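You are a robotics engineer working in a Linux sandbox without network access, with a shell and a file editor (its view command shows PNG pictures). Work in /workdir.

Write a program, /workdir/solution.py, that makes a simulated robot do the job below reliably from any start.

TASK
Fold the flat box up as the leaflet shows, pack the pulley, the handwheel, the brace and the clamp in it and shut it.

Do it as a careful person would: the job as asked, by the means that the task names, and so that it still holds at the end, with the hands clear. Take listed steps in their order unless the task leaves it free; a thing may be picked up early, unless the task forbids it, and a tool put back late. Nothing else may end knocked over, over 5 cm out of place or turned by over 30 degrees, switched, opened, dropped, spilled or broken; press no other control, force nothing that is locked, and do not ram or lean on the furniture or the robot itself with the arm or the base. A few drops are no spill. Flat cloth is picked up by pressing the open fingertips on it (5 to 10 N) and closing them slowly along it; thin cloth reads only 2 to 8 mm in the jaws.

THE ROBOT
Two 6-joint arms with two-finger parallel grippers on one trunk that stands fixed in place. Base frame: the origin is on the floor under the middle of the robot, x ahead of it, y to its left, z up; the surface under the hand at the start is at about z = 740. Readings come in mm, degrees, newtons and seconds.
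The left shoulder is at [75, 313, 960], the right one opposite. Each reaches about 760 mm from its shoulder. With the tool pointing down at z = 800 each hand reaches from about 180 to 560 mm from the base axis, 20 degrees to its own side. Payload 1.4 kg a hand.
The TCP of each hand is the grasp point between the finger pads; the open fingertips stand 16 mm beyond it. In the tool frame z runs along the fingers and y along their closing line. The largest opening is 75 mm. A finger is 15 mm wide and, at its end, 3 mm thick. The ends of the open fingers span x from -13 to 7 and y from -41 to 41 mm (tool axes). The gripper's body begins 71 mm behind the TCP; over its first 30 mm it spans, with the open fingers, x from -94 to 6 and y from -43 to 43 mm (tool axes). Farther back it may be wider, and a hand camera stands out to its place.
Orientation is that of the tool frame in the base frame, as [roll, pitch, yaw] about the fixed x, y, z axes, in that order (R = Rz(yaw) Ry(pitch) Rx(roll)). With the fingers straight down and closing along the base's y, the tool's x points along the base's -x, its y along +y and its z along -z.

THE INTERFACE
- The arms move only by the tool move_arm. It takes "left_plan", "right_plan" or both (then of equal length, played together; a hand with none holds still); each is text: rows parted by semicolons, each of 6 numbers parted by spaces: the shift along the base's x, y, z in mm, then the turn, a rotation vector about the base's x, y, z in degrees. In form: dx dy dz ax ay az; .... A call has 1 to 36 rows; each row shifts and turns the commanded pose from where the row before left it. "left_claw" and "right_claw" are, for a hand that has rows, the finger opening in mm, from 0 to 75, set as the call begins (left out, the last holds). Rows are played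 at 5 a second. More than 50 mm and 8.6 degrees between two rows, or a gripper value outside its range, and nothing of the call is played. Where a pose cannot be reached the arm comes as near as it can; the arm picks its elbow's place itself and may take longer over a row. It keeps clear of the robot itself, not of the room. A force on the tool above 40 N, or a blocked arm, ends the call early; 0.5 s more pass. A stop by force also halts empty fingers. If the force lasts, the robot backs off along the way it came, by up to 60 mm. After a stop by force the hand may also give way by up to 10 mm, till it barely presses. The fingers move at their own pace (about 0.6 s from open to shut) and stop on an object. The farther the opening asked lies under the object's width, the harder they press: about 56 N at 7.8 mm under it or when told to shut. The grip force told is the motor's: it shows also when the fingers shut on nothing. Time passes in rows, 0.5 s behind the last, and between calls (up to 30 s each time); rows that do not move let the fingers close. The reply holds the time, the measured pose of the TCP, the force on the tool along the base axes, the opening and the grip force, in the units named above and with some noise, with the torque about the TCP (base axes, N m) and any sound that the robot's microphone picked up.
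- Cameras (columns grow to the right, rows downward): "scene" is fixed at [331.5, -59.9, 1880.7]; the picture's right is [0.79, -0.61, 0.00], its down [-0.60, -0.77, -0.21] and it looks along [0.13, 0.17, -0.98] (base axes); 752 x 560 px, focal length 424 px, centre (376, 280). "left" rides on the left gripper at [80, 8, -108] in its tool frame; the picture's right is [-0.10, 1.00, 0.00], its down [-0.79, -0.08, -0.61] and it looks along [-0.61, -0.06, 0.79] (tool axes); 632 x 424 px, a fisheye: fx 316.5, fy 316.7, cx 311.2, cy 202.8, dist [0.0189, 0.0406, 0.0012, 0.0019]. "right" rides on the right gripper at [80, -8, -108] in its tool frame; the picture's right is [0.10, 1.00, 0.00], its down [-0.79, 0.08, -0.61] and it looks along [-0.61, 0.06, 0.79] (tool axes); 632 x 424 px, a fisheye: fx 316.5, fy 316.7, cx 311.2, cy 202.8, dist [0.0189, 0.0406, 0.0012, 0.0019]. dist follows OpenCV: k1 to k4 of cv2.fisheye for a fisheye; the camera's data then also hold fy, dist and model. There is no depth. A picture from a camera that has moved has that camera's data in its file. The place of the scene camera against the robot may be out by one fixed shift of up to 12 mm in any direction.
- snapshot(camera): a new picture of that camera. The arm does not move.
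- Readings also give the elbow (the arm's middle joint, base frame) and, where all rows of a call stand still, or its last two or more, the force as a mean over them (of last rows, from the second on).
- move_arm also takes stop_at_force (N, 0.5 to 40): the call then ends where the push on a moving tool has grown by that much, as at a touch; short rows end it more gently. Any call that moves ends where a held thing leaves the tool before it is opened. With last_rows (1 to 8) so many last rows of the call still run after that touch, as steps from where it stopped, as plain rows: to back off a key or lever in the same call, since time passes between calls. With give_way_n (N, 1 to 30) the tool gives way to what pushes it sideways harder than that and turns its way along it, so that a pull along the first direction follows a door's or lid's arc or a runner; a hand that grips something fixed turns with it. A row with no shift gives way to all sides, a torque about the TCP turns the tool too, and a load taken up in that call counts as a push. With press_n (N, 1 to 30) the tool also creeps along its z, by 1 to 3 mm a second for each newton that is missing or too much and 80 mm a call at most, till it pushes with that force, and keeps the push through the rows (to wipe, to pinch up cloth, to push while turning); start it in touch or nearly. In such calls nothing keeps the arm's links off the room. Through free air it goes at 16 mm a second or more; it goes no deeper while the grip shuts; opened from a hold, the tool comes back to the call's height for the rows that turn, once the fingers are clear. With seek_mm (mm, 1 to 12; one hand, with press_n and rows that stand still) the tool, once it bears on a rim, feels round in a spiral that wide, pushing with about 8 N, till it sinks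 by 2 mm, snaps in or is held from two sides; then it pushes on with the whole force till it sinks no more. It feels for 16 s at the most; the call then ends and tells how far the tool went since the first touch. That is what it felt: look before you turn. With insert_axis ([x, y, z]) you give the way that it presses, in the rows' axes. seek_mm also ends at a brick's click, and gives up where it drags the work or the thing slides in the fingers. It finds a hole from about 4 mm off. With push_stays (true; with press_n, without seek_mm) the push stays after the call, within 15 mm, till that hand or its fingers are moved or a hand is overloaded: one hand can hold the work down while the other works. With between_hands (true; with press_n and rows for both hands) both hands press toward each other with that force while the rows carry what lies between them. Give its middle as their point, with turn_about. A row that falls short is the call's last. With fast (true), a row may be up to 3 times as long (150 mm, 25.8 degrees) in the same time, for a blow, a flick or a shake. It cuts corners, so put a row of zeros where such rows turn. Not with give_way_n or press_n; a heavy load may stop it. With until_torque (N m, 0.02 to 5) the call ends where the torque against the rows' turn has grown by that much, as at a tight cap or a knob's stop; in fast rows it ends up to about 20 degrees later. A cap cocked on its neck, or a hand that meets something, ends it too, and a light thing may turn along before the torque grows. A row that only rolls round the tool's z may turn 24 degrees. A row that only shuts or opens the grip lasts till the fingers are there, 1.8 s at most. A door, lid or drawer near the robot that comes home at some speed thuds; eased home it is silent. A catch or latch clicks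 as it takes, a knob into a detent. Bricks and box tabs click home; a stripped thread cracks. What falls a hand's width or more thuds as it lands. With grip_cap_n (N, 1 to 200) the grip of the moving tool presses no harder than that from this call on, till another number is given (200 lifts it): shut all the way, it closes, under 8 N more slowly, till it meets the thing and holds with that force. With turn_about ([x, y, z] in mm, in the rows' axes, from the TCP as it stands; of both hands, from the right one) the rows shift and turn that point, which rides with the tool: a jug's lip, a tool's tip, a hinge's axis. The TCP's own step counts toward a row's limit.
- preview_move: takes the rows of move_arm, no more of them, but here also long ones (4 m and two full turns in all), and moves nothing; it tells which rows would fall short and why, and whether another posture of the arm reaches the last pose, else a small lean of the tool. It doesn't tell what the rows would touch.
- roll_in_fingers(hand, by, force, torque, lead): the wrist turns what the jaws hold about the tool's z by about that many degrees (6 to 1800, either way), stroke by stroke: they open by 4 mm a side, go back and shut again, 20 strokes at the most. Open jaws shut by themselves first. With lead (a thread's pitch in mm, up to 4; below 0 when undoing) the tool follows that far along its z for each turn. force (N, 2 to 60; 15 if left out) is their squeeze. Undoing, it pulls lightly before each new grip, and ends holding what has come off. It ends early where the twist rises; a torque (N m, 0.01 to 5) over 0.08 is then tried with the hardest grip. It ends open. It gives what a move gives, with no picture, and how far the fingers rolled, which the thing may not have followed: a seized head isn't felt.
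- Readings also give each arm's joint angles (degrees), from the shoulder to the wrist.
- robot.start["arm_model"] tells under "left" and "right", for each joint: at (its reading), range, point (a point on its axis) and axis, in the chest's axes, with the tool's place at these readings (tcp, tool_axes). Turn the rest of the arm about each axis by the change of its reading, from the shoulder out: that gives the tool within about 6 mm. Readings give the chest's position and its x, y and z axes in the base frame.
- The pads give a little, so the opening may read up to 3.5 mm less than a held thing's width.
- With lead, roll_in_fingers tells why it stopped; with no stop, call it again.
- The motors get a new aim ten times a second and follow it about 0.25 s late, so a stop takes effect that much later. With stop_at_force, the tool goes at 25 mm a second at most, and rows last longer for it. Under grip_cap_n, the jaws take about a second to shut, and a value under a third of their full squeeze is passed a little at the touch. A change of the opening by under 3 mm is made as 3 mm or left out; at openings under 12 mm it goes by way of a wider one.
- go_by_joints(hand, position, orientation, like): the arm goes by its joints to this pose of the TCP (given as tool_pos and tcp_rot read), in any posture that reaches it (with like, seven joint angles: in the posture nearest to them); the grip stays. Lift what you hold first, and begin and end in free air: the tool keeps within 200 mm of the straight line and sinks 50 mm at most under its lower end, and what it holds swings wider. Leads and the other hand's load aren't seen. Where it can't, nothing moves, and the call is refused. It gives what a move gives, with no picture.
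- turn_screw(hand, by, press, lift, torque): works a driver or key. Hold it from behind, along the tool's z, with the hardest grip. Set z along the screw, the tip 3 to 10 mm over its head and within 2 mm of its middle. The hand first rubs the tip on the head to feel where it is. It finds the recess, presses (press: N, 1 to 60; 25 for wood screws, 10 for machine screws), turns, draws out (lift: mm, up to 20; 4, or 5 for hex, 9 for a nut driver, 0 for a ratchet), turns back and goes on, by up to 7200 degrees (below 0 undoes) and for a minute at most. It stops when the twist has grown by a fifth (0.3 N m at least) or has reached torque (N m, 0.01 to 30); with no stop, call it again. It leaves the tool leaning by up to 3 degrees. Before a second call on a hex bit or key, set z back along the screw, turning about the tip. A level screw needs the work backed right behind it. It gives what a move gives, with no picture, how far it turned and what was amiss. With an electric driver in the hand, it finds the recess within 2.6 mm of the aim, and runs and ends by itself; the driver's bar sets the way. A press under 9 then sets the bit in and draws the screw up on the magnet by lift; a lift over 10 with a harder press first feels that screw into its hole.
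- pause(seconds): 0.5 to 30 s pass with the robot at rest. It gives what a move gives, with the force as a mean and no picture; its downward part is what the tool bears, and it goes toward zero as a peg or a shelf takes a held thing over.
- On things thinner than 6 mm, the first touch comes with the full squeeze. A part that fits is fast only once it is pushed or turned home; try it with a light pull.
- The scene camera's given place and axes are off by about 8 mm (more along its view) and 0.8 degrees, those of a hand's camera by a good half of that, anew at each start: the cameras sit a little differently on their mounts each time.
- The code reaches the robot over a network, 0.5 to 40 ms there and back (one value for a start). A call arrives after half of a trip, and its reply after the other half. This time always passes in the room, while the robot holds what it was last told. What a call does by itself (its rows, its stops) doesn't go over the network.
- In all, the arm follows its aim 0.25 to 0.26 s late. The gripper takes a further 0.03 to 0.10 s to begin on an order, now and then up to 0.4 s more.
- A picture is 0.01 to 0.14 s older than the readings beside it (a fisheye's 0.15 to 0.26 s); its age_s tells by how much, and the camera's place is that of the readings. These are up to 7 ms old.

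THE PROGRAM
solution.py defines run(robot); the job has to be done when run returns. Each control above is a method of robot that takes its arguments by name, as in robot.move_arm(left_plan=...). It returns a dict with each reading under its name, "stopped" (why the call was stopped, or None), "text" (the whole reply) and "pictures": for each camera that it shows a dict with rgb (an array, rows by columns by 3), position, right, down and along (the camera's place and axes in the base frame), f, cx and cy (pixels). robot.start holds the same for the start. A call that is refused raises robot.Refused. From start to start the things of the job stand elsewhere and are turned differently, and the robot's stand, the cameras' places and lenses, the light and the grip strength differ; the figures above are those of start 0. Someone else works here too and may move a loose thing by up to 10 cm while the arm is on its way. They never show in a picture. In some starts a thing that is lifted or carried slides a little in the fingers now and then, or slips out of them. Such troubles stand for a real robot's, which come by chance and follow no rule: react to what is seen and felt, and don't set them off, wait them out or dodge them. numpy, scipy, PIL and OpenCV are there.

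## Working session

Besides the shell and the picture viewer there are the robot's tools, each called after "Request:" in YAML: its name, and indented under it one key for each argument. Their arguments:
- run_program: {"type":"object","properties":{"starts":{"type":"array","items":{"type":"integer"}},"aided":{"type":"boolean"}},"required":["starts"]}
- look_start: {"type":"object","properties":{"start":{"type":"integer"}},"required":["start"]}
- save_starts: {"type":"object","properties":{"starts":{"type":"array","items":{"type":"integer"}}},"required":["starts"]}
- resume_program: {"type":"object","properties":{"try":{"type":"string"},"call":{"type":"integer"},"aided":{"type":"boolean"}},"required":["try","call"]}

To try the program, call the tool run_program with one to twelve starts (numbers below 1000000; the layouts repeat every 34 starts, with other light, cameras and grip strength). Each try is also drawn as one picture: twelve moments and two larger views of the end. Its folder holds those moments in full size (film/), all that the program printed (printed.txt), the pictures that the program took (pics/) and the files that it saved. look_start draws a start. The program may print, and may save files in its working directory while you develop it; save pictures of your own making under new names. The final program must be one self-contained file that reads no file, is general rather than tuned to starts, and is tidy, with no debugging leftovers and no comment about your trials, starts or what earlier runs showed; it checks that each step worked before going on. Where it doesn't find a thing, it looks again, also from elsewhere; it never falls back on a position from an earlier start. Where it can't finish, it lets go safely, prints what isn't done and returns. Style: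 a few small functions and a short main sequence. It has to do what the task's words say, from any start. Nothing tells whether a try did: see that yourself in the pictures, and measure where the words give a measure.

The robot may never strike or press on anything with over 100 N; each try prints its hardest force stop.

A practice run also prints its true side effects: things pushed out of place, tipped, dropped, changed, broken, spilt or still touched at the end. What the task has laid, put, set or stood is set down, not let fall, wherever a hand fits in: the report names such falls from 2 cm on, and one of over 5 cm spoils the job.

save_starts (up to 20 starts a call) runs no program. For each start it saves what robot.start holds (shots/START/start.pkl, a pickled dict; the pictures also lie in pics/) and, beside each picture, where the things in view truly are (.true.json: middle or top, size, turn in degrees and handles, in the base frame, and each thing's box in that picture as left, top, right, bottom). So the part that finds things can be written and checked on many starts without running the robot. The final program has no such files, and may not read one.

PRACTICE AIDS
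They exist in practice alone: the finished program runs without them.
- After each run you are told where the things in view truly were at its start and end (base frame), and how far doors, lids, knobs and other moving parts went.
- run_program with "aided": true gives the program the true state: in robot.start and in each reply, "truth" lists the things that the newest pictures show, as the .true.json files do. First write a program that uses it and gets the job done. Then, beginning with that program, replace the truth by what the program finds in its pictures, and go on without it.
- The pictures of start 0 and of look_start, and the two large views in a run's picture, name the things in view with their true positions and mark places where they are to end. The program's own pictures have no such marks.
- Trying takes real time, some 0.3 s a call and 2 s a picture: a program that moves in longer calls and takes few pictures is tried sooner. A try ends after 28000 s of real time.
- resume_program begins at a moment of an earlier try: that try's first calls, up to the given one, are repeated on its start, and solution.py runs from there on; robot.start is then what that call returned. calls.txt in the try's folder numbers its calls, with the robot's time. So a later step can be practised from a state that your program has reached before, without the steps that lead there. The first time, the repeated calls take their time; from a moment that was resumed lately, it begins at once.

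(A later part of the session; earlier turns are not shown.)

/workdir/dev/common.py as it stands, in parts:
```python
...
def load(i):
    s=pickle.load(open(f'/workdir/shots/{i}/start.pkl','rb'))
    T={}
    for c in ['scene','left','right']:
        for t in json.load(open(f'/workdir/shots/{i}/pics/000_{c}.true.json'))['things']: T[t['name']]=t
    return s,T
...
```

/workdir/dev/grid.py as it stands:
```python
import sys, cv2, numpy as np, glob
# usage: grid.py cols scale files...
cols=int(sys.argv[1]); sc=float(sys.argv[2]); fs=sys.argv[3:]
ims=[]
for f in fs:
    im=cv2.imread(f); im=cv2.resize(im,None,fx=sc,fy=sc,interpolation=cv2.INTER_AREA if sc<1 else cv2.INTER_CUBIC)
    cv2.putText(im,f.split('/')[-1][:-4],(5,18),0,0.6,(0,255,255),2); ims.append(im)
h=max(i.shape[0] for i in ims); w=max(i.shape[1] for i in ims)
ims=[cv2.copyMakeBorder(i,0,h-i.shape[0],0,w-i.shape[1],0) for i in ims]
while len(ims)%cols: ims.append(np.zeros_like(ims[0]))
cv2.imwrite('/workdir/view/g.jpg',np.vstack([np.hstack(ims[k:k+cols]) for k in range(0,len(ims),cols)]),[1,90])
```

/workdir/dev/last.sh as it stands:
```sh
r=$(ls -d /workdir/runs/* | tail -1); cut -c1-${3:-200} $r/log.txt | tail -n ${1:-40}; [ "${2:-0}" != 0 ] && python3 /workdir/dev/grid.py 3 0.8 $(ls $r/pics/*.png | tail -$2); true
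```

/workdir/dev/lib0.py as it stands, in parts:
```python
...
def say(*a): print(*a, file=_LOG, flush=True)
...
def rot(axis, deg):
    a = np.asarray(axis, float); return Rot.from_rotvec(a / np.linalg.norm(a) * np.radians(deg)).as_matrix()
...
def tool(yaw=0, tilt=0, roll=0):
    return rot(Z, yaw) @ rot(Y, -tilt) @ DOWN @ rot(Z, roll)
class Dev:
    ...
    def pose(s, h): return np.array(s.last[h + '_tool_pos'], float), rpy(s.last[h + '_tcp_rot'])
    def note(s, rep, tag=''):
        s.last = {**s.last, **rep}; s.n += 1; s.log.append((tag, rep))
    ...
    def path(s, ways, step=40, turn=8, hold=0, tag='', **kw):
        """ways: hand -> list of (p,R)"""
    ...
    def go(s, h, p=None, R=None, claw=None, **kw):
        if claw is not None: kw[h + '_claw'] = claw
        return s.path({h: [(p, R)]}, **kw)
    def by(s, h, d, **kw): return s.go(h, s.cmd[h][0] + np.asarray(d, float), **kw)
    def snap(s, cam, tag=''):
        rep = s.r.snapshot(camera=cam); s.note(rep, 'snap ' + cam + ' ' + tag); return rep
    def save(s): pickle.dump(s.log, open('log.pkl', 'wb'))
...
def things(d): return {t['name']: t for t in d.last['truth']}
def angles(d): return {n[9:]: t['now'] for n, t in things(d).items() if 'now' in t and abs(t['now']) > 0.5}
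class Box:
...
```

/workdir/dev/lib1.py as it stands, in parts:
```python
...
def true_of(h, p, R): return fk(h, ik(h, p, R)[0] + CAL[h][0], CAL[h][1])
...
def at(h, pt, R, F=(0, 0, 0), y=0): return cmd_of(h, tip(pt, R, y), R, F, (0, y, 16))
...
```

View /workdir/runs/015_start5/film.png

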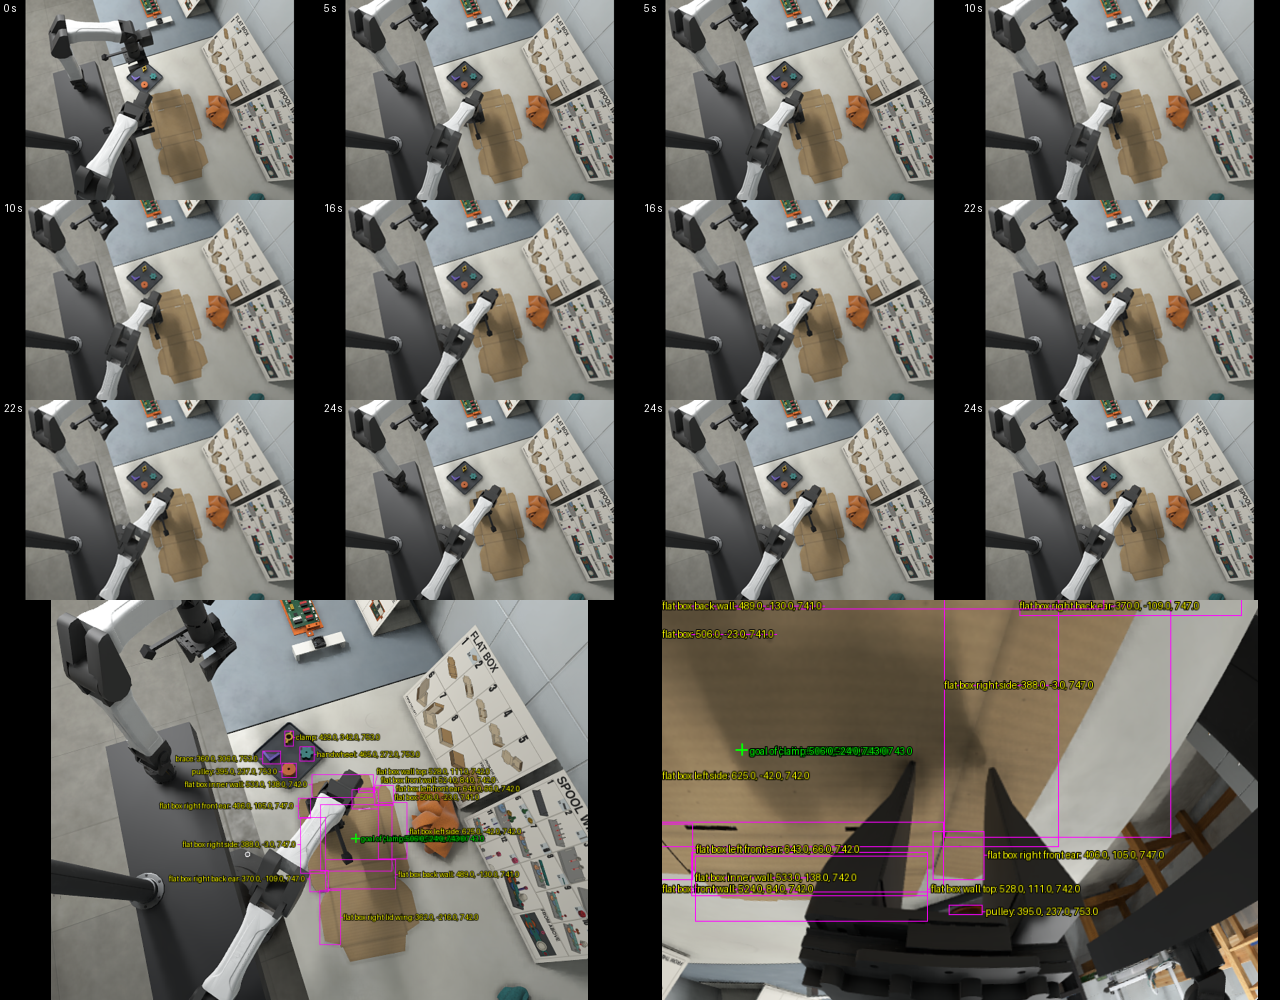

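```bash
cd /workdir; python3 - <<'E'
import pickle
L=pickle.load(open('runs/015_start5/log.pkl','rb'))
for t,r in L:
    if 'right_tool_pos' in r: print(r['right_tool_pos'],r['right_tcp_rot'],r['right_joint angles'],r['right_torque'])
print(L[-3][1]['text'][:1500])
E
```

```text
[372.4, -21.5, 758.9] [-179.2, -2.3, -93.9] [46.4, 53.9, 0.0, 77.8, 49.5, 92.1, -39.7] [0.15, 0.26, 0.01]
[367.8, -22.4, 754.6] [179.4, -1.7, -93.5] [46.2, 53.9, 0.0, 78.7, 49.1, 90.6, -40.3] [0.12, 0.88, -0.12]
[368.6, -23.4, 754.6] [179.3, -2.6, -93.6] [46.2, 54.6, 0.0, 77.6, 50.2, 91.1, -40.1] [0.19, -0.36, 0.03]
[372.8, -22.6, 759.4] [174.1, -2.3, -93.7] [44.5, 57.9, 0.0, 70.1, 57.6, 87.2, -41.9] [-0.11, -0.99, 0.12]
[374.9, -22.3, 763.2] [168.1, -1.7, -93.7] [42.6, 62.3, 0.0, 61.2, 66.1, 82.6, -44.1] [0.03, -0.88, 0.23]
[376.6, -22.2, 767.3] [161.7, -1.4, -94.2] [40.8, 68.4, 0.0, 49.5, 76.2, 78.1, -46.2] [0.02, -0.84, 0.29]
[386.3, -18.8, 764.2] [156.5, -0.1, -94.5] [39.0, 79.7, 0.0, 28.6, 89.2, 74.2, -49.0] [0.02, -0.33, 0.04]
[378.8, -15.1, 772.2] [155.7, 0.9, -94.9] [39.4, 76.3, 0.0, 33.7, 87.4, 72.7, -48.5] [-0.01, -0.76, 0.1]
[381.0, -8.9, 771.0] [171.5, 1.7, -94.7] [43.2, 59.3, 0.0, 64.0, 61.1, 82.5, -42.5] [-0.1, -0.03, -0.02]
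[379.3, -11.4, 754.9] [177.9, 0.9, -93.7] [45.1, 56.3, 0.0, 73.5, 50.9, 87.9, -41.2] [-0.01, -0.84, 0.05]
[383.2, -10.6, 760.4] [170.9, 1.0, -94.0] [43.0, 61.5, 0.0, 62.4, 61.6, 82.7, -43.4] [-0.04, -0.91, 0.09]
[386.1, -10.7, 764.5] [163.7, 1.3, -94.5] [40.9, 68.6, 0.0, 48.5, 73.6, 77.5, -46.0] [-0.09, -0.87, 0.12]
[417.4, 2.2, 752.6] [162.7, 6.0, -92.6] [38.7, 84.6, 0.0, 18.5, 86.4, 74.2, -51.0] [0.08, -0.46, 0.07]
time_s: 24.4
left_tool_pos: [251.3, 481.0, 1000.2]
left_tcp_rot: [179.7, 0.3, -160.1]
left_contact_force: [-0.2, -0.4, -0.4]
left_torque: [0.03, 0.02, 0.0]
left_gripper_width: 74.9
left_grip_force: 0.0
left_joint angles: [-40.0, 6.7, 0.0, 92.8, 80.1, 90.2, -20.1]
left_elbow: [98.9, 333.1, 1222.0]
right_tool_pos: [417.4, 2.2, 752.6]
right_tcp_rot: [162.7, 6.0, -92.6]
right_contact_force: [1.6, 2.1, 14.2]
right_torque: [0.08, -0.46, 0.07]
right_gripper_width: 32.8
right_grip_force: 0.0
right_joint angles: [38.7, 84.6, 0.0, 18.5, 86.4, 74.2, -51.0]
right_elbow: [280.9, -123.0, 985.1]
right joints allow a turn about the tool's z of: [0.0, -60.0]
chest position: [-0.2, 0.0, 960.2]
chest axes: [[1.0, 0.0, 0.0002], [0.0, 1.0, 0.0], [-0.0002, 0.0, 1.0]]
stops so far: 1, the hardest at 46 N
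```

```bash
cd /workdir; cat > dev/e4.py <<'E'
def run(robot):
    d = Dev(robot); d.n = 4
    d.snap('scene'); B = Box(d); B.yaw = 173.7; B.R = rot(Z, B.yaw)
    u = B.R[:, 1]; v = np.cross(Z, u)
    R0 = tool(B.yaw - 180); s = -np.sign(R0[:, 1] @ u)
    def g(P, a, w, F=(0, 0, 0), claw=None, **k):
        d.go('right', *at('right', P, rot(v, -a) @ R0, F, y=s * w / 2), claw=claw, **k); p, Q = true_of('right', *d.pose('right')); ww = d.last['right_gripper_width']
        say('    A', B.R.T @ (p + Q @ [0, s * ww / 2, 16] - B.c), 'B', B.R.T @ (p + Q @ [0, -s * ww / 2, 16] - B.c), 'grip', d.last['right_grip_force'], things(d)['flat box']['centre'])
    d.by('right', [0, 0, 60])
    A = B(0, 258, 0); P = -22 * Z
    g(A + 50 * Z, -4, 75); g(A + 8 * Z, -4, 75); g(A, -4, 75, step=4)
    A = A - 2 * Z
    g(A, -4, 75, P, step=4, hold=1)
    g(A, -4, 69, P, claw=0, grip_cap_n=15, hold=5)
    for a in (2, 8, 12):
        g(A, a, 68 - a * a / 150, P, hold=1, turn=3)
    g(A, 12, 75, P, claw=75, hold=2)
    g(A, -2, 75, P, hold=1)
    g(A, -2, 68, P, claw=0, grip_cap_n=15, hold=4)
    for a in (4, 10, 16, 22, 28):
        g(A, a, 67 - (a + 8) ** 2 / 100, P, hold=1, turn=3)
    d.snap('right')
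    g(A, 28, 75, P, claw=75, hold=2)
    g(A, 0, 75, P, hold=1)
    for w in (55, 50, 45, 40, 35, 30): g(A, 0, w, P, claw=w, hold=2, grip_cap_n=200)
    d.snap('right')
    d.snap('scene')
    d.save()
E
cat dev/lib0.py dev/lib1.py dev/e4.py > solution.py
```

```text
(no output)
```

Request:
resume_program:
  try: "013_start5"
  call: 4
  aided: true

```text
start 5: the program ran to its end; ended at 41 s after 29 calls; force stops 0; side effects: flatbox flap is still touched; picture: runs/016_start5/film.png
truly, at the start (base frame, mm): flat box middle [483.0, -30.0, 741.0], turned 174.0 degrees; pulley middle [395.0, 237.0, 753.0], turned 27.0 degrees; flat box inside top [483.0, -31.0, 743.0], turned 174.0 degrees; handwheel middle [465.0, 272.0, 753.0], turned 37.0 degrees; brace middle [360.0, 306.0, 753.0], turned 19.0 degrees; clamp middle [429.0, 342.0, 753.0], turned 52.0 degrees; order tray middle [412.0, 289.0, 745.0], turned 27.0 degrees; flat box right side middle [363.0, -16.0, 741.0], turned to 0.0 degrees (shut 90.0, open 0.0); flat box right back ear middle [351.0, -123.0, 741.0], turned to 0.0 degrees (shut 90.0, open 0.0); flat box right front ear middle [375.0, 93.0, 741.0], turned to -0.0 degrees (shut 90.0, open 0.0); flat box right lid wing middle [349.0, -230.0, 741.0], turned to 0.0 degrees (shut 90.0, open 0.0); flat box inner wall middle [501.0, 132.0, 741.0], turned to 0.0 degrees (shut 90.0, open 0.0); flat box back wall middle [471.0, -137.0, 741.0], turned to -0.0 degrees (shut 90.0, open 0.0); flat box wall top middle [498.0, 105.0, 741.0], turned to -0.0 degrees (shut 90.0, open 0.0); flat box front wall middle [495.0, 78.0, 741.0], turned to -0.0 degrees (shut 90.0, open 0.0); flat box lid middle [459.0, -240.0, 741.0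], turned to 0.0 degrees (shut 90.0, open 0.0)
truly, at the end (base frame, mm): flat box middle [481.0, -8.0, 742.0], turned 175.0 degrees; pulley middle [395.0, 237.0, 753.0], turned 27.0 degrees; flat box inside top [481.0, -10.0, 744.0], turned 175.0 degrees; handwheel middle [465.0, 272.0, 753.0], turned 37.0 degrees; brace middle [360.0, 306.0, 753.0], turned 19.0 degrees; clamp middle [429.0, 342.0, 753.0], turned 52.0 degrees; flat box lid flap middle [453.0, -316.0, 744.0], turned to 9.3 degrees (shut 90.0, open 0.0); flat box lid middle [461.0, -218.0, 742.0], turned to -1.0 degrees (shut 90.0, open 0.0); flat box left lid wing middle [571.0, -231.0, 742.0], turned to 0.2 degrees (shut 90.0, open 0.0); flat box right lid wing middle [351.0, -211.0, 742.0], turned to 0.2 degrees (shut 90.0, open 0.0); flat box back wall middle [471.0, -116.0, 743.0], turned to 0.0 degrees (shut 90.0, open 0.0); flat box left back ear middle [591.0, -126.0, 743.0], turned to -0.0 degrees (shut 90.0, open 0.0); flat box right back ear middle [351.0, -104.0, 743.0], turned to -0.0 degrees (shut 90.0, open 0.0); folded teal t-shirt middle [470.0, -637.0, 750.0], turned -91.0 degrees; folded teal t-shirt middle [461.0, -641.0, 771.0], turned -89.0 degrees; flat box left side middle [601.0, -19.0, 742.0], turned to -0.0 degrees (shut 90.0, open 0.0)
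truly, parts that move: flat box right side turns from 90 (shut) to 0 (open) degrees: 0 at the start, 0 to 0 on the way, 0 at the end; flat box right back ear turns from 90 (shut) to 0 (open) degrees: 0 at the start, 0 to 0 on the way, -0 at the end; flat box right front ear turns from 90 (shut) to 0 (open) degrees: -0 at the start, -0 to -0 on the way, -0 at the end; flat box right lid wing turns from 90 (shut) to 0 (open) degrees: 0 at the start, 0 to 0.2 on the way, 0.2 at the end; flat box inner wall turns from 90 (shut) to 0 (open) degrees: 0 at the start, 0 to 0 on the way, 0 at the end; flat box back wall turns from 90 (shut) to 0 (open) degrees: -0 at the start, -0.1 to -0 on the way, 0 at the end; flat box wall top turns from 90 (shut) to 0 (open) degrees: -0 at the start, -0 to -0 on the way, -0 at the end; flat box front wall turns from 90 (shut) to 0 (open) degrees: -0 at the start, -0 to -0 on the way, -0 at the end
```

```bash
cd /workdir; sh dev/last.sh 50 3 | sed 's/ e \[.*F/ F/'
```

```text
6  r p [372.1 -21.6 825.5] F [-3.3, -3.7, -1.0] w 74.9   {}
7  r p [ 450.3 -323.1  805.9] F [-5.6, 0.7, 0.7] w 74.9   {}
    A [  0.1 257.4  49.6] B [ -0.8 332.1  44.7] grip 0.1 [483.0, -30.0, 741.0]
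8  r p [ 450.6 -323.7  764.6] F [-1.1, 1.3, 1.5] w 74.9   {}
    A [ -0.8 258.1   8.7] B [ -1.6 332.8   3.8] grip 0.0 [483.0, -30.0, 741.0]
9  r p [ 450.7 -323.7  758.5] F [-2.2, -0.2, 5.8] w 74.9   {}
    A [ -1.  258.1   2.6] B [ -1.8 332.8  -2.3] grip 0.0 [483.0, -30.0, 741.0]
10  r p [ 449.8 -326.9  755.1] F [2.2, 4.3, 25.2] w 74.5   {}
    A [ -0.8 262.   -2. ] B [ -1.  336.4  -4.5] grip 0.0 [483.0, -30.0, 741.0]
11  r p [ 449.7 -327.   754.9] F [1.7, -1.0, 24.6] w 66.2   {}
    A [ -0.7 266.3  -2.5] B [ -1.  332.5  -4.4] grip 12.4 [483.0, -32.0, 742.0]
12  r p [ 450.  -325.   758.3] F [-1.9, -2.6, 20.5] w 65.9   {'lid flap': 8.6}
    A [ -0.6 265.6  -2.1] B [ -1.1 331.4   1.7] grip 9.4 [483.0, -32.0, 742.0]
13  r p [ 450.4 -322.4  762. ] F [-1.3, -3.1, 22.4] w 65.2   {'lid flap': 18.6}
    A [ -0.7 264.9  -1.6] B [ -1.1 329.3   8.6] grip 13.5 [483.0, -32.0, 742.0]
14  r p [ 450.7 -320.8  764.2] F [-0.9, -2.1, 21.1] w 63.4   {'lid flap': 25.7}
    A [ -0.7 265.5  -1.5] B [ -1.1 327.3  12.8] grip 12.1 [483.0, -32.0, 741.0]
15  r p [ 450.4 -325.7  765.9] F [-0.3, -2.1, 21.5] w 73.8   {'lid flap': 7.0}
    A [ -0.7 265.8  -1.6] B [ -1.4 337.4  16.3] grip 0.0 [483.0, -32.0, 741.0]
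16  r p [ 449.7 -330.8  756.2] F [-0.7, -2.5, 21.8] w 74.2   {'lid flap': 7.0}
    A [ -0.8 266.5  -2.3] B [ -1.7 340.7  -2.1] grip 0.1 [483.0, -32.0, 741.0]
17  r p [ 450.3 -326.4  755.6] F [-1.6, -3.3, 22.5] w 65.2   {'lid flap': 7.6}
    A [ -1.  266.3  -2.4] B [ -1.8 331.5  -3.1] grip 12.4 [483.0, -32.0, 742.0]
18  r p [ 450.4 -323.8  759.8] F [-1.7, -3.4, 21.3] w 64.1   {'lid flap': 20.6}
    A [ -0.7 265.8  -1.9] B [ -1.5 329.6   4.4] grip 14.9 [483.0, -32.0, 742.0]
19  r p [ 450.8 -321.3  763.1] F [1.6, -2.5, 20.9] w 61.9   {'lid flap': 31.2}
    A [ -0.7 266.2  -1.7] B [ -1.5 326.9  10.7] grip 11.6 [483.0, -32.0, 742.0]
20  r p [ 453.  -321.7  764. ] F [-3.8, -3.3, 14.2] w 36.7   {'lid flap': 24.2}
    A [ -3.  281.1  -0.3] B [ -3.5 315.8  11.7] grip 16.9 [483.0, -21.0, 742.0]
21  r p [ 453.6 -318.7  765.8] F [-4.8, -6.3, 14.7] w 36.4   {'lid flap': 30.6}
    A [ -2.9 280.4  -0.1] B [ -3.5 313.3  15.5] grip 16.4 [483.0, -21.0, 742.0]
22  r p [ 455.6 -312.1  767.5] F [-3.0, -5.9, 12.6] w 36.4   {'lid flap': 35.3}
    A [ -3.6 275.3   0.3] B [ -4.3 306.8  18.6] grip 15.5 [483.0, -16.0, 742.0]
24  r p [ 454.3 -326.1  777.3] F [2.8, -2.5, 16.6] w 74.2   {'lid flap': 15.8}
    A [ -3.4 274.7  -0.4] B [ -5.  337.1  39.8] grip 0.0 [483.0, -15.0, 742.0]
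25  r p [ 451.2 -338.8  758.9] F [1.5, -4.6, 24.1] w 74.5   {'lid flap': 12.5}
    A [ -2.7 275.3  -2.2] B [ -4.8 349.6   3.3] grip 0.0 [483.0, -15.0, 742.0]
26  r p [ 452.4 -328.7  758.1] F [-1.5, -5.5, 23.5] w 54.7   {'lid flap': 11.7}
    A [ -3.1 274.7  -2.1] B [ -4.6 329.3   1.6] grip 0.0 [483.0, -15.0, 742.0]
27  r p [ 452.2 -326.   757.8] F [1.4, -5.5, 24.3] w 49.3   {'lid flap': 11.4}
    A [ -2.8 274.7  -2.2] B [ -4.  323.9   1.1] grip 0.0 [483.0, -15.0, 742.0]
28  r p [ 452.3 -323.8  757.7] F [-1.0, -5.7, 24.4] w 44.6   {'lid flap': 11.2}
    A [ -2.6 274.8  -2.2] B [ -3.8 319.3   0.8] grip 0.1 [483.0, -15.0, 742.0]
29  r p [ 452.7 -320.9  757.7] F [1.9, -6.7, 22.9] w 38.9   {'lid flap': 11.2}
    A [ -2.8 274.7  -2. ] B [ -3.8 313.5   0.7] grip 0.0 [483.0, -15.0, 742.0]
30  r p [ 453.  -320.3  757.6] F [-1.8, -5.6, 22.9] w 37.1   {'lid flap': 11.5}
    A [ -3.  275.   -2.1] B [ -3.9 312.    0.5] grip 12.6 [483.0, -15.0, 742.0]
31  r p [ 452.8 -315.8  758. ] F [-1.5, -4.6, 24.7] w 33.1   {'lid flap': 9.3, 'lid': -1.0}
    A [ -2.2 272.4  -1.6] B [ -3.1 305.4   0.6] grip 17.5 [481.0, -8.0, 742.0]
```

```bash
cd /workdir; cat > dev/e4.py <<'E'
def run(robot):
    d = Dev(robot); d.n = 4
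    d.snap('scene'); B = Box(d); B.yaw = 173.7; B.R = rot(Z, B.yaw)
    u = B.R[:, 1]; v = np.cross(Z, u)
    R0 = tool(B.yaw - 180); s = -np.sign(R0[:, 1] @ u)
    def g(P, a, w, F=(0, 0, 0), claw=None, **k):
        d.go('right', *at('right', P, rot(v, -a) @ R0, F, y=s * w / 2), claw=claw, **k); p, Q = true_of('right', *d.pose('right')); ww = d.last['right_gripper_width']
        C = Box(d); say('    A', B.R.T @ (p + Q @ [0, s * ww / 2, 16] - C.c), 'B', B.R.T @ (p + Q @ [0, -s * ww / 2, 16] - C.c), 'grip', d.last['right_grip_force'], things(d)['flat box']['centre'])
    d.by('right', [0, 0, 60])
    A = B(0, 256, 0); P = -26 * Z
    g(A + 50 * Z, -4, 75); g(A + 8 * Z, -4, 75); g(A, -4, 75, step=4)
    A = A - 2 * Z
    g(A, -4, 75, P, step=4, hold=1)
    g(A, -4, 69, P, claw=58, grip_cap_n=13, hold=5)
    for a in (6, 14):
        g(A, a, 68 - a * a / 150, P, hold=1, turn=3)
    g(A, 14, 75, P, claw=75, hold=2)
    g(A, -3, 75, P, hold=1)
    g(A, -3, 68, P, claw=52, grip_cap_n=13, hold=4)
    for a in (8, 14, 20, 26):
        g(A, a, 67 - (a + 8) ** 2 / 100, P, hold=1, turn=3)
    g(A, 26, 70, P, claw=70, hold=2)
    g(A, 0, 70, P, hold=1)
    g(A, 0, 60, P, claw=40, hold=4)
    for a in (5, 10, 15):
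        g(A, a, 57 - a, P, hold=1, turn=3)
    d.snap('right')
    for w in (35, 30, 20): g(A, 10, w, P, claw=w, hold=2, grip_cap_n=200)
    d.snap('right')
    d.snap('scene')
    d.save()
E
cat dev/lib0.py dev/lib1.py dev/e4.py > solution.py
```

```text
(no output)
```

Request:
resume_program:
  try: "013_start5"
  call: 4
  aided: true

```text
start 5: the program ran to its end; ended at 40 s after 28 calls; force stops 0; side effects: flatbox flap is still touched; picture: runs/017_start5/film.png
truly, at the start (base frame, mm): flat box middle [483.0, -30.0, 741.0], turned 174.0 degrees; pulley middle [395.0, 237.0, 753.0], turned 27.0 degrees; flat box inside top [483.0, -31.0, 743.0], turned 174.0 degrees; handwheel middle [465.0, 272.0, 753.0], turned 37.0 degrees; brace middle [360.0, 306.0, 753.0], turned 19.0 degrees; clamp middle [429.0, 342.0, 753.0], turned 52.0 degrees; order tray middle [412.0, 289.0, 745.0], turned 27.0 degrees; flat box right side middle [363.0, -16.0, 741.0], turned to 0.0 degrees (shut 90.0, open 0.0); flat box right back ear middle [351.0, -123.0, 741.0], turned to 0.0 degrees (shut 90.0, open 0.0); flat box right front ear middle [375.0, 93.0, 741.0], turned to -0.0 degrees (shut 90.0, open 0.0); flat box right lid wing middle [349.0, -230.0, 741.0], turned to 0.0 degrees (shut 90.0, open 0.0); flat box inner wall middle [501.0, 132.0, 741.0], turned to 0.0 degrees (shut 90.0, open 0.0); flat box back wall middle [471.0, -137.0, 741.0], turned to -0.0 degrees (shut 90.0, open 0.0); flat box wall top middle [498.0, 105.0, 741.0], turned to -0.0 degrees (shut 90.0, open 0.0); flat box front wall middle [495.0, 78.0, 741.0], turned to -0.0 degrees (shut 90.0, open 0.0); flat box lid middle [459.0, -240.0, 741.0], turned to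 0.0 degrees (shut 90.0, open 0.0)
truly, at the end (base frame, mm): flat box middle [481.0, -11.0, 742.0], turned 175.0 degrees; pulley middle [395.0, 237.0, 753.0], turned 27.0 degrees; flat box inside top [481.0, -12.0, 743.0], turned 175.0 degrees; handwheel middle [465.0, 272.0, 753.0], turned 37.0 degrees; brace middle [360.0, 306.0, 753.0], turned 19.0 degrees; clamp middle [429.0, 342.0, 753.0], turned 52.0 degrees; flat box lid flap middle [454.0, -312.0, 756.0], turned to 49.6 degrees (shut 90.0, open 0.0); flat box lid middle [462.0, -221.0, 741.0], turned to -0.0 degrees (shut 90.0, open 0.0); flat box left lid wing middle [572.0, -234.0, 742.0], turned to 0.6 degrees (shut 90.0, open 0.0); flat box right lid wing middle [352.0, -214.0, 742.0], turned to 0.4 degrees (shut 90.0, open 0.0); flat box back wall middle [471.0, -119.0, 742.0], turned to -0.0 degrees (shut 90.0, open 0.0); flat box left back ear middle [591.0, -129.0, 742.0], turned to 0.1 degrees (shut 90.0, open 0.0); flat box right back ear middle [351.0, -107.0, 742.0], turned to 0.1 degrees (shut 90.0, open 0.0); folded teal t-shirt middle [470.0, -637.0, 750.0], turned -91.0 degrees; flat box left side middle [601.0, -22.0, 742.0], turned to 0.0 degrees (shut 90.0, open 0.0); folded teal t-shirt middle [461.0, -641.0, 771.0], turned -89.0 degrees
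truly, parts that move: flat box right side turns from 90 (shut) to 0 (open) degrees: 0 at the start, 0 to 0 on the way, 0 at the end; flat box right back ear turns from 90 (shut) to 0 (open) degrees: 0 at the start, 0 to 0.1 on the way, 0.1 at the end; flat box right front ear turns from 90 (shut) to 0 (open) degrees: -0 at the start, -0 to -0 on the way, -0 at the end; flat box right lid wing turns from 90 (shut) to 0 (open) degrees: 0 at the start, 0 to 0.4 on the way, 0.4 at the end; flat box inner wall turns from 90 (shut) to 0 (open) degrees: 0 at the start, 0 to 0 on the way, 0 at the end; flat box back wall turns from 90 (shut) to 0 (open) degrees: -0 at the start, -0.1 to -0 on the way, -0 at the end; flat box wall top turns from 90 (shut) to 0 (open) degrees: -0 at the start, -0 to -0 on the way, -0 at the end; flat box front wall turns from 90 (shut) to 0 (open) degrees: -0 at the start, -0 to -0 on the way, -0 at the end
```

```bash
cd /workdir; sh dev/last.sh 42 3 | sed 's/ r p .*F/ F/' | paste - -
```

```text
9  F [-1.9, 0.6, 6.2] w 74.9   {}	    A [ -1.1 256.9   3.1] B [ -1.9 331.6  -2.2] grip 0.1 [483.0, -30.0, 741.0]
10  F [-1.0, 6.5, 27.1] w 74.2   {}	    A [ -0.6 260.7  -2.5] B [ -0.7 334.9  -5.1] grip 0.0 [483.0, -30.0, 741.0]
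11  F [-0.6, 1.7, 28.2] w 69.5   {}	    A [ -0.2 263.3  -3. ] B [ -0.5 332.8  -4.9] grip 8.0 [483.0, -31.0, 742.0]
12  F [0.3, -4.2, 25.7] w 68.8   {'lid flap': 14.4}	    A [ -0.8 259.8  -2.5] B [ -1.3 328.2   5.1] grip 12.8 [483.0, -31.0, 742.0]
13  F [-1.7, -2.1, 24.9] w 66.6   {'lid flap': 29.7}	    A [ -0.6 259.4  -1.7] B [ -1.2 323.9  15.1] grip 11.4 [483.0, -31.0, 742.0]
14  F [1.2, -0.7, 25.2] w 74.2   {'lid flap': 9.3}	    A [ -0.3 260.1  -2. ] B [ -0.9 331.7  17.5] grip 0.0 [483.0, -31.0, 741.0]
15  F [1.6, 0.1, 25.1] w 74.5   {'lid flap': 9.3}	    A [ -0.4 261.1  -3. ] B [ -1.4 335.6  -4.6] grip 0.1 [483.0, -31.0, 741.0]
16  F [0.0, -2.2, 25.9] w 68.8   {'lid flap': 9.4}	    A [ -0.5 261.3  -2.9] B [ -1.4 330.1  -4.6] grip 15.1 [483.0, -32.0, 742.0]
17  F [-1.2, -2.7, 24.7] w 66.6   {'lid flap': 29.1}	    A [ -0.6 260.3  -2.2] B [ -1.4 326.1   8.5] grip 14.6 [483.0, -32.0, 742.0]
18  F [-1.7, -2.5, 24.5] w 64.1   {'lid flap': 40.2}	    A [ -0.6 260.   -2.1] B [ -1.4 321.9  14.6] grip 13.0 [483.0, -32.0, 742.0]
19  F [-0.7, -1.0, 25.8] w 61.6   {'lid flap': 51.8}	    A [ -0.7 259.7  -1.9] B [ -1.5 317.1  20.4] grip 8.6 [483.0, -32.0, 742.0]
20  F [-0.1, -2.7, 19.6] w 53.3   {'lid flap': 59.1}	    A [ -1.6 266.3  -1.1] B [ -2.4 313.3  24. ] grip 5.2 [483.0, -29.0, 742.0]
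21  F [0.8, 0.1, 22.8] w 69.1   {'lid flap': 28.0}	    A [ -1.8 268.   -1.1] B [ -3.  328.3  32.5] grip 0.1 [483.0, -29.0, 742.0]
22  F [0.4, -3.5, 26.3] w 69.8   {'lid flap': 28.0}	    A [ -1.3 267.8  -2.7] B [ -3.  337.6   0.3] grip 0.0 [483.0, -29.0, 742.0]
23  F [-1.1, -4.2, 26.2] w 58.3   {'lid flap': 28.1}	    A [ -1.3 267.8  -2.5] B [ -2.6 326.   -0.4] grip 9.7 [483.0, -29.0, 742.0]
24  F [-0.9, -2.5, 27.0] w 56.5   {'lid flap': 38.2}	    A [ -1.2 266.8  -2.4] B [ -2.4 322.7   5.3] grip 10.7 [483.0, -29.0, 742.0]
25  F [0.5, -3.2, 25.8] w 54.7   {'lid flap': 47.7}	    A [ -1.3 266.5  -2.2] B [ -2.4 319.8  10.3] grip 9.4 [483.0, -29.0, 742.0]
26  F [-2.7, -3.0, 23.9] w 50.8   {'lid flap': 56.4}	    A [ -1.4 267.9  -1.7] B [ -2.6 316.   14.6] grip 9.2 [483.0, -29.0, 742.0]
28  F [-0.9, -2.9, 24.2] w 35.6   {'lid flap': 40.7, 'left lid wing': 0.6}	    A [ -3.7 288.3  -1.9] B [ -4.4 322.7   6.9] grip 4.3 [484.0, -14.0, 742.0]
29  F [1.8, -5.4, 25.2] w 32.8   {'lid flap': 42.4, 'left lid wing': 0.6}	    A [ -3.8 289.4  -0.7] B [ -4.4 321.1   7.5] grip 17.2 [484.0, -14.0, 742.0]
30  F [2.3, -5.0, 30.3] w 25.2   {'lid flap': 49.6, 'left lid wing': 0.6}	    A [ -5.4 293.7   2.6] B [ -6.  318.    9.2] grip 29.0 [481.0, -11.0, 742.0]
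```

```bash
cd /workdir; cat > dev/e5.py <<'E'
def run(robot):
    d = Dev(robot); d.n = 21
    d.by('right', [0, -10, 80]); d.snap('scene'); B = Box(d); B.yaw = 173.9; B.R = rot(Z, B.yaw)
    u = B.R[:, 1]; v = np.cross(Z, u)
    R0 = tool(B.yaw - 180)
    d.go('right', *at('right', B(0, 360, 60), rot(v, 45) @ R0), claw=0)
    L = tool(-55, 45)
    d.go('left', *at('left', B(0, 170, 80), L), claw=60); d.go('left', *at('left', B(0, 170, 2), L), step=15)
    d.go('left', *at('left', B(0, 170, 0), L, -18 * Z), step=4, hold=1)
    def g(th, r=28, f=0, **k):
        e = rot(v, -th) @ u; n = np.cross(e, v); lean = np.interp(th, [30, 90, 150], [55, 35, 0])
        d.go('right', *at('right', B(0, 290, 1.5) + r * e - 4 * n, rot(v, lean) @ R0, f * n), **k)
    d.go('right', *at('right', B(0, 345, 7), rot(v, 55) @ R0))
    for top in (90, 120, 150, 180):
        for th in range(15, top + 1, 15): g(th, f=min(8, th / 10), step=10, hold=1 if th == top else 0, tag='th%d' % th)
        d.snap('right')
        for th in range(top - 30, 14, -30): g(th, step=20, hold=0)
        g(15, hold=2, tag='free')
    rep = robot.pause(seconds=20); d.note(rep); say(angles(d))
    d.save()
E
cat dev/lib0.py dev/lib1.py dev/e5.py > solution.py
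```

```text
(no output)
```

Request:
resume_program:
  try: "017_start5"
  call: 21
  aided: true

```text
start 5: the program ran to its end; ended at 114 s after 66 calls; force stops 0; side effects: flatbox lid is still touched; picture: runs/018_start5/film.png
truly, at the start (base frame, mm): flat box middle [483.0, -30.0, 741.0], turned 174.0 degrees; pulley middle [395.0, 237.0, 753.0], turned 27.0 degrees; flat box inside top [483.0, -31.0, 743.0], turned 174.0 degrees; handwheel middle [465.0, 272.0, 753.0], turned 37.0 degrees; brace middle [360.0, 306.0, 753.0], turned 19.0 degrees; clamp middle [429.0, 342.0, 753.0], turned 52.0 degrees; order tray middle [412.0, 289.0, 745.0], turned 27.0 degrees; flat box right side middle [363.0, -16.0, 741.0], turned to 0.0 degrees (shut 90.0, open 0.0); flat box right back ear middle [351.0, -123.0, 741.0], turned to 0.0 degrees (shut 90.0, open 0.0); flat box right front ear middle [375.0, 93.0, 741.0], turned to -0.0 degrees (shut 90.0, open 0.0); flat box right lid wing middle [349.0, -230.0, 741.0], turned to 0.0 degrees (shut 90.0, open 0.0); flat box inner wall middle [501.0, 132.0, 741.0], turned to 0.0 degrees (shut 90.0, open 0.0); flat box back wall middle [471.0, -137.0, 741.0], turned to -0.0 degrees (shut 90.0, open 0.0); flat box wall top middle [498.0, 105.0, 741.0], turned to -0.0 degrees (shut 90.0, open 0.0); flat box front wall middle [495.0, 78.0, 741.0], turned to -0.0 degrees (shut 90.0, open 0.0); flat box lid middle [459.0, -240.0, 741.0], turned to 0.0 degrees (shut 90.0, open 0.0)
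truly, at the end (base frame, mm): flat box middle [484.0, -8.0, 741.0], turned 174.0 degrees; pulley middle [395.0, 237.0, 753.0], turned 27.0 degrees; flat box inside top [484.0, -10.0, 743.0], turned 174.0 degrees; handwheel middle [465.0, 272.0, 753.0], turned 37.0 degrees; brace middle [360.0, 306.0, 753.0], turned 19.0 degrees; clamp middle [429.0, 342.0, 753.0], turned 52.0 degrees; flat box lid middle [464.0, -218.0, 741.0], turned to 0.0 degrees (shut 90.0, open 0.0); flat box lid flap middle [454.0, -314.0, 751.0], turned to 28.5 degrees (shut 90.0, open 0.0); flat box back wall middle [474.0, -116.0, 741.0], turned to -0.0 degrees (shut 90.0, open 0.0); flat box right lid wing middle [353.0, -211.0, 742.0], turned to 0.2 degrees (shut 90.0, open 0.0); flat box left lid wing middle [573.0, -232.0, 742.0], turned to 0.2 degrees (shut 90.0, open 0.0); flat box right back ear middle [354.0, -104.0, 742.0], turned to 0.1 degrees (shut 90.0, open 0.0); flat box left back ear middle [594.0, -127.0, 742.0], turned to 0.1 degrees (shut 90.0, open 0.0); flat box right side middle [364.0, 4.0, 742.0], turned to 0.0 degrees (shut 90.0, open 0.0); flat box left side middle [604.0, -20.0, 742.0], turned to 0.0 degrees (shut 90.0, open 0.0); folded teal t-shirt middle [470.0, -635.0, 750.0], turned -91.0 degrees
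truly, parts that move: flat box right side turns from 90 (shut) to 0 (open) degrees: 0 at the start, 0 to 0 on the way, 0 at the end; flat box right back ear turns from 90 (shut) to 0 (open) degrees: 0 at the start, 0 to 0.1 on the way, 0.1 at the end; flat box right front ear turns from 90 (shut) to 0 (open) degrees: -0 at the start, -0 to -0 on the way, -0 at the end; flat box right lid wing turns from 90 (shut) to 0 (open) degrees: 0 at the start, 0 to 0.2 on the way, 0.2 at the end; flat box inner wall turns from 90 (shut) to 0 (open) degrees: 0 at the start, 0 to 0 on the way, 0 at the end; flat box back wall turns from 90 (shut) to 0 (open) degrees: -0 at the start, -0.1 to -0 on the way, -0 at the end; flat box wall top turns from 90 (shut) to 0 (open) degrees: -0 at the start, -0 to -0 on the way, -0 at the end; flat box front wall turns from 90 (shut) to 0 (open) degrees: -0 at the start, -0 to -0 on the way, -0 at the end
```

```bash
cd /workdir; sh dev/last.sh 80 4 260 | sed 's/ p \[[^]]*\]//; s/\] \[[^]]*\] F/] F/'
```

```text
22  r e [ 13.5  18.8 -25.5] F [-1.5, -0.2, -1.1] w 70.2   {'lid flap': 28.0}
24  r e [ 14.5  19.9 -24.6] F [2.2, -1.9, 0.0] w 31.3   {'lid flap': 28.0}
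25  l e [-1.5  1.   0.6] F [-5.0, 5.9, 2.0] w 60.1   {'lid flap': 28.0}
26  l e [ 0.9 -2.4  5.5] F [1.6, -1.6, 3.1] w 60.1   {'lid flap': 28.0}
27  l e [ 29.  -36.7  39.9] F [-1.4, 1.3, 15.6] w 60.1   {'lid flap': 28.0}
28  STOP r e [15.  13.1 -1.2] F [3.5, -2.2, -1.1] w 0.0 stopped in row 2 (right hand): the arm was blocked (forearm on something outside); the commanded pose is now the measured one  {'lid flap': 28.0}
29 th15 r e [ 0.6 -0.8 -0.3] F [6.5, -5.5, -3.5] w 0.0   {'lid flap': 28.2}
30 th30 r e [ 0.4 -2.6 -5. ] F [3.5, -2.1, -3.2] w 0.0   {'lid flap': 34.5, 'lid': 0.7}
31 th45 r e [ 0.5 -4.  -5. ] F [7.2, -6.5, -4.7] w 0.0   {'lid flap': 43.1, 'lid': 2.1}
32 th60 r e [ 0.3 -5.1 -5.4] F [4.6, -3.4, -2.0] w 0.0   {'lid flap': 48.8, 'lid': 3.3}
33 th75 r e [ 1.  -6.3 -5.9] F [4.9, -5.1, -4.5] w 0.0   {'lid flap': 52.5, 'lid': 4.1}
34 th90 r e [ 0.6 -6.  -5.3] F [-3.7, -0.1, -1.8] w 0.0   {'lid flap': 53.9, 'lid': 4.1}
36  r e [-0.2 -0.5 -0.1] F [-2.4, 1.4, 1.9] w 0.0   {'lid flap': 28.6}
37  r e [ 0.3 -0.   0.1] F [-5.2, 4.2, 1.5] w 0.0   {'lid flap': 28.6}
38 free r e [0.1 0.2 1.1] F [-2.9, 2.7, 1.0] w 0.0   {'lid flap': 28.5}
39 th15 r e [ 0.2 -0.5  0.3] F [-4.8, 3.7, 1.8] w 0.0   {'lid flap': 28.5}
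40 th30 r e [-0.7 -0.4 -1.1] F [-0.6, 0.8, -0.8] w 0.0   {'lid flap': 28.5}
41 th45 r e [-0.6 -0.1 -0. ] F [-0.9, 0.1, 0.1] w 0.0   {'lid flap': 28.5}
42 th60 r e [-0.6 -0.   0.1] F [3.5, -3.0, -0.6] w 0.0   {'lid flap': 28.5}
43 th75 r e [-0.4 -0.3  0.7] F [4.3, -3.5, -1.7] w 0.0   {'lid flap': 28.5}
44 th90 r e [-0.4 -0.3 -0.1] F [4.1, -1.3, -2.1] w 0.0   {'lid flap': 28.5}
45 th105 r e [-0.7  0.5 -0.7] F [-3.2, 1.7, -0.9] w 0.0   {'lid flap': 28.5}
46 th120 r e [-0.7  0.4 -0.4] F [0.9, 0.1, -0.6] w 0.0   {'lid flap': 28.5}
48  r e [ 0.1 -0.9  0.9] F [-6.3, 2.9, 2.2] w 0.0   {'lid flap': 28.5}
49  r e [ 0.1 -1.   1.2] F [-5.6, 2.7, 1.0] w 0.0   {'lid flap': 28.5}
50  r e [-0.2 -0.5  1.3] F [-6.0, 4.6, 3.1] w 0.0   {'lid flap': 28.5}
51 free r e [-0.2  0.1  1.1] F [-0.6, 0.4, 0.5] w 0.0   {'lid flap': 28.5}
52 th15 r e [ 0.  -0.5  0.2] F [-2.3, 1.7, 0.8] w 0.0   {'lid flap': 28.5}
53 th30 r e [-0.5 -0.3 -0.2] F [-6.0, 3.2, 2.4] w 0.0   {'lid flap': 28.5}
54 th45 r e [-0.2  0.2  0.2] F [2.9, -1.3, -1.9] w 0.0   {'lid flap': 28.5}
55 th60 r e [-0.1  0.3 -0.1] F [3.2, -1.5, -0.5] w 0.0   {'lid flap': 28.5}
56 th75 r e [-0.1  0.1  0.2] F [4.0, -2.4, -1.3] w 0.0   {'lid flap': 28.5}
57 th90 r e [-0.   0.1 -0.1] F [3.2, -1.4, -0.7] w 0.0   {'lid flap': 28.5}
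58 th105 r e [-0.9  0.1 -0.2] F [3.6, -0.6, -0.4] w 0.0   {'lid flap': 28.5}
59 th120 r e [-0.8  0.4  0.3] F [3.7, -0.7, -0.7] w 0.0   {'lid flap': 28.5}
60 th135 r e [0.6 0.  0.9] F [0.6, -0.4, -0.6] w 0.0   {'lid flap': 28.5}
61 th150 r e [0.2 0.7 1.2] F [-3.0, -0.1, 0.6] w 0.0   {'lid flap': 28.5}
63  r e [ 0.1 -0.2  1.1] F [-5.4, 1.4, 1.4] w 0.0   {'lid flap': 28.5}
64  r e [ 0.3 -0.5  1.4] F [0.6, -0.5, 0.4] w 0.0   {'lid flap': 28.5}
65  r e [ 0.  -0.2  1.3] F [-4.3, 3.1, 1.9] w 0.0   {'lid flap': 28.5}
66  r e [-0.3  0.3  1.2] F [-4.9, 2.9, 2.2] w 0.0   {'lid flap': 28.5}
67 free r e [-0.6  0.9  1.3] F [-2.6, 0.9, 0.6] w 0.0   {'lid flap': 28.5}
68 th15 r e [-0.7  0.4  0.3] F [7.4, -3.5, -3.8] w 0.0   {'lid flap': 28.5}
69 th30 r e [-0.1  0.2  0.2] F [5.7, -4.9, -3.4] w 0.0   {'lid flap': 28.5}
70 th45 r e [ 0.7 -0.2  1. ] F [-5.2, 2.9, 2.9] w 0.0   {'lid flap': 28.5}
71 th60 r e [-0.2  1.   0.6] F [4.1, -2.6, -1.6] w 0.0   {'lid flap': 28.5}
72 th75 r e [0.6 0.9 0.7] F [6.7, -3.6, -2.8] w 0.0   {'lid flap': 28.5}
73 th90 r e [0.8 0.3 0.8] F [3.9, -2.2, -1.0] w 0.0   {'lid flap': 28.5}
74 th105 r e [-0.5  0.2  0.5] F [3.5, -1.3, -0.5] w 0.0   {'lid flap': 28.5}
75 th120 r e [-0.3  1.  -0.2] F [1.7, -0.3, 0.2] w 0.0   {'lid flap': 28.5}
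76 th135 r e [-0.5  0.7  0.2] F [4.8, -0.3, -1.2] w 0.0   {'lid flap': 28.5}
77 th150 r e [0.2 0.9 0.9] F [-1.2, 0.2, 1.2] w 0.0   {'lid flap': 28.5}
78 th165 r e [0.1 0.8 1.5] F [0.0, -0.5, 0.9] w 0.0   {'lid flap': 28.5}
79 th180 r e [-0.1  0.3  0.7] F [0.8, -0.5, -0.6] w 0.0   {'lid flap': 28.5}
81  r e [-0.6  0.8 -1.4] F [-4.0, 0.7, 0.2] w 0.0   {'lid flap': 28.5}
82  r e [-0.1 -0.2  0.2] F [-5.0, 1.5, 0.9] w 0.0   {'lid flap': 28.5}
83  r e [0.4 0.1 1.4] F [-2.6, 1.2, 1.1] w 0.0   {'lid flap': 28.5}
84  r e [0.7 1.1 0.7] F [-5.1, 2.8, 1.7] w 0.0   {'lid flap': 28.5}
85  r e [0.8 1.1 1.2] F [-5.9, 4.7, 2.2] w 0.0   {'lid flap': 28.5}
86 free r e [-0.   1.5  1.3] F [2.3, -1.4, -0.8] w 0.0   {'lid flap': 28.5}
{'lid flap': 28.5}
```

```bash
cd /workdir; cat > dev/e5.py <<'E'
def run(robot):
    d = Dev(robot); d.n = 21
    d.by('right', [0, -10, 80], hold=1); d.cmd['right'] = d.pose('right'); d.snap('scene'); B = Box(d); B.yaw = 173.9; B.R = rot(Z, B.yaw)
    u = B.R[:, 1]; v = np.cross(Z, u)
    R0 = tool(B.yaw - 180)
    d.go('right', *at('right', B(0, 360, 60), rot(v, -45) @ R0 if 0 else rot(v, 45) @ R0), claw=0)
    L = tool(-55, 45)
    d.go('left', *at('left', B(0, 190, 80), L), claw=60); d.go('left', *at('left', B(0, 190, 2), L), step=15)
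    d.go('left', *at('left', B(0, 190, 0), L, -18 * Z), step=4, hold=1)
    B = Box(d); B.yaw = 173.9; B.R = rot(Z, B.yaw); say(B.c)
    def g(th, r=28, f=0):
        e = rot(v, -th) @ u; n = np.cross(e, v); lean = np.interp(th, [30, 90, 150], [50, 35, 0])
        return at('right', B(0, 290, 1.5) + r * e - 4 * n, rot(v, lean) @ R0, f * n)
    d.go('right', *at('right', B(0, 345, 7), rot(v, 50) @ R0))
    for top in (90, 120, 150, 180):
        d.path({'right': [g(th, f=min(8, th / 10)) for th in range(15, top + 1, 15)]}, step=10, hold=2, tag='top%d' % top); say(Box(d).c)
        d.snap('right')
        d.path({'right': [g(th) for th in list(range(top - 30, 14, -15)) + [15]]}, step=20, hold=2, tag='free')
    rep = robot.pause(seconds=20); d.note(rep); say(angles(d))
    d.save()
E
cat dev/lib0.py dev/lib1.py dev/e5.py > solution.py
```

```text
(no output)
```

Request:
resume_program:
  try: "017_start5"
  call: 21
  aided: true

```text
start 5: the program ran to its end; ended at 93 s after 20 calls; force stops 0; side effects: flatbox lid is still touched; picture: runs/019_start5/film.png
truly, at the start (base frame, mm): flat box middle [483.0, -30.0, 741.0], turned 174.0 degrees; pulley middle [395.0, 237.0, 753.0], turned 27.0 degrees; flat box inside top [483.0, -31.0, 743.0], turned 174.0 degrees; handwheel middle [465.0, 272.0, 753.0], turned 37.0 degrees; brace middle [360.0, 306.0, 753.0], turned 19.0 degrees; clamp middle [429.0, 342.0, 753.0], turned 52.0 degrees; order tray middle [412.0, 289.0, 745.0], turned 27.0 degrees; flat box right side middle [363.0, -16.0, 741.0], turned to 0.0 degrees (shut 90.0, open 0.0); flat box right back ear middle [351.0, -123.0, 741.0], turned to 0.0 degrees (shut 90.0, open 0.0); flat box right front ear middle [375.0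, 93.0, 741.0], turned to -0.0 degrees (shut 90.0, open 0.0); flat box right lid wing middle [349.0, -230.0, 741.0], turned to 0.0 degrees (shut 90.0, open 0.0); flat box inner wall middle [501.0, 132.0, 741.0], turned to 0.0 degrees (shut 90.0, open 0.0); flat box back wall middle [471.0, -137.0, 741.0], turned to -0.0 degrees (shut 90.0, open 0.0); flat box wall top middle [498.0, 105.0, 741.0], turned to -0.0 degrees (shut 90.0, open 0.0); flat box front wall middle [495.0, 78.0, 741.0], turned to -0.0 degrees (shut 90.0, open 0.0); flat box lid middle [459.0, -240.0, 741.0], turned to 0.0 degrees (shut 90.0, open 0.0)
truly, at the end (base frame, mm): flat box middle [485.0, -29.0, 741.0], turned 174.0 degrees; pulley middle [395.0, 237.0, 753.0], turned 27.0 degrees; flat box inside top [484.0, -31.0, 743.0], turned 174.0 degrees; handwheel middle [465.0, 272.0, 753.0], turned 37.0 degrees; brace middle [360.0, 306.0, 753.0], turned 19.0 degrees; clamp middle [429.0, 342.0, 753.0], turned 52.0 degrees; flat box lid middle [463.0, -239.0, 741.0], turned to 0.0 degrees (shut 90.0, open 0.0); flat box lid flap middle [455.0, -318.0, 761.0], turned to 89.7 degrees (shut 90.0, open 0.0); flat box back wall middle [474.0, -137.0, 741.0], turned to -0.0 degrees (shut 90.0, open 0.0); flat box right lid wing middle [353.0, -231.0, 742.0], turned to 0.2 degrees (shut 90.0, open 0.0); flat box left lid wing middle [573.0, -253.0, 742.0], turned to 0.3 degrees (shut 90.0, open 0.0); flat box right back ear middle [354.0, -124.0, 742.0], turned to -0.0 degrees (shut 90.0, open 0.0); flat box left back ear middle [594.0, -148.0, 742.0], turned to 0.0 degrees (shut 90.0, open 0.0); flat box right side middle [364.0, -17.0, 742.0], turned to 0.0 degrees (shut 90.0, open 0.0); flat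 box left side middle [605.0, -41.0, 741.0], turned to 0.0 degrees (shut 90.0, open 0.0); folded teal t-shirt middle [470.0, -637.0, 750.0], turned -91.0 degrees
truly, parts that move: flat box right side turns from 90 (shut) to 0 (open) degrees: 0 at the start, 0 to 0 on the way, 0 at the end; flat box right back ear turns from 90 (shut) to 0 (open) degrees: 0 at the start, 0 to 0 on the way, -0 at the end; flat box right front ear turns from 90 (shut) to 0 (open) degrees: -0 at the start, -0 to -0 on the way, -0 at the end; flat box right lid wing turns from 90 (shut) to 0 (open) degrees: 0 at the start, 0 to 0.2 on the way, 0.2 at the end; flat box inner wall turns from 90 (shut) to 0 (open) degrees: 0 at the start, 0 to 0 on the way, 0 at the end; flat box back wall turns from 90 (shut) to 0 (open) degrees: -0 at the start, -0.1 to -0 on the way, -0 at the end; flat box wall top turns from 90 (shut) to 0 (open) degrees: -0 at the start, -0 to -0 on the way, -0 at the end; flat box front wall turns from 90 (shut) to 0 (open) degrees: -0 at the start, -0 to -0 on the way, 0 at the end
```

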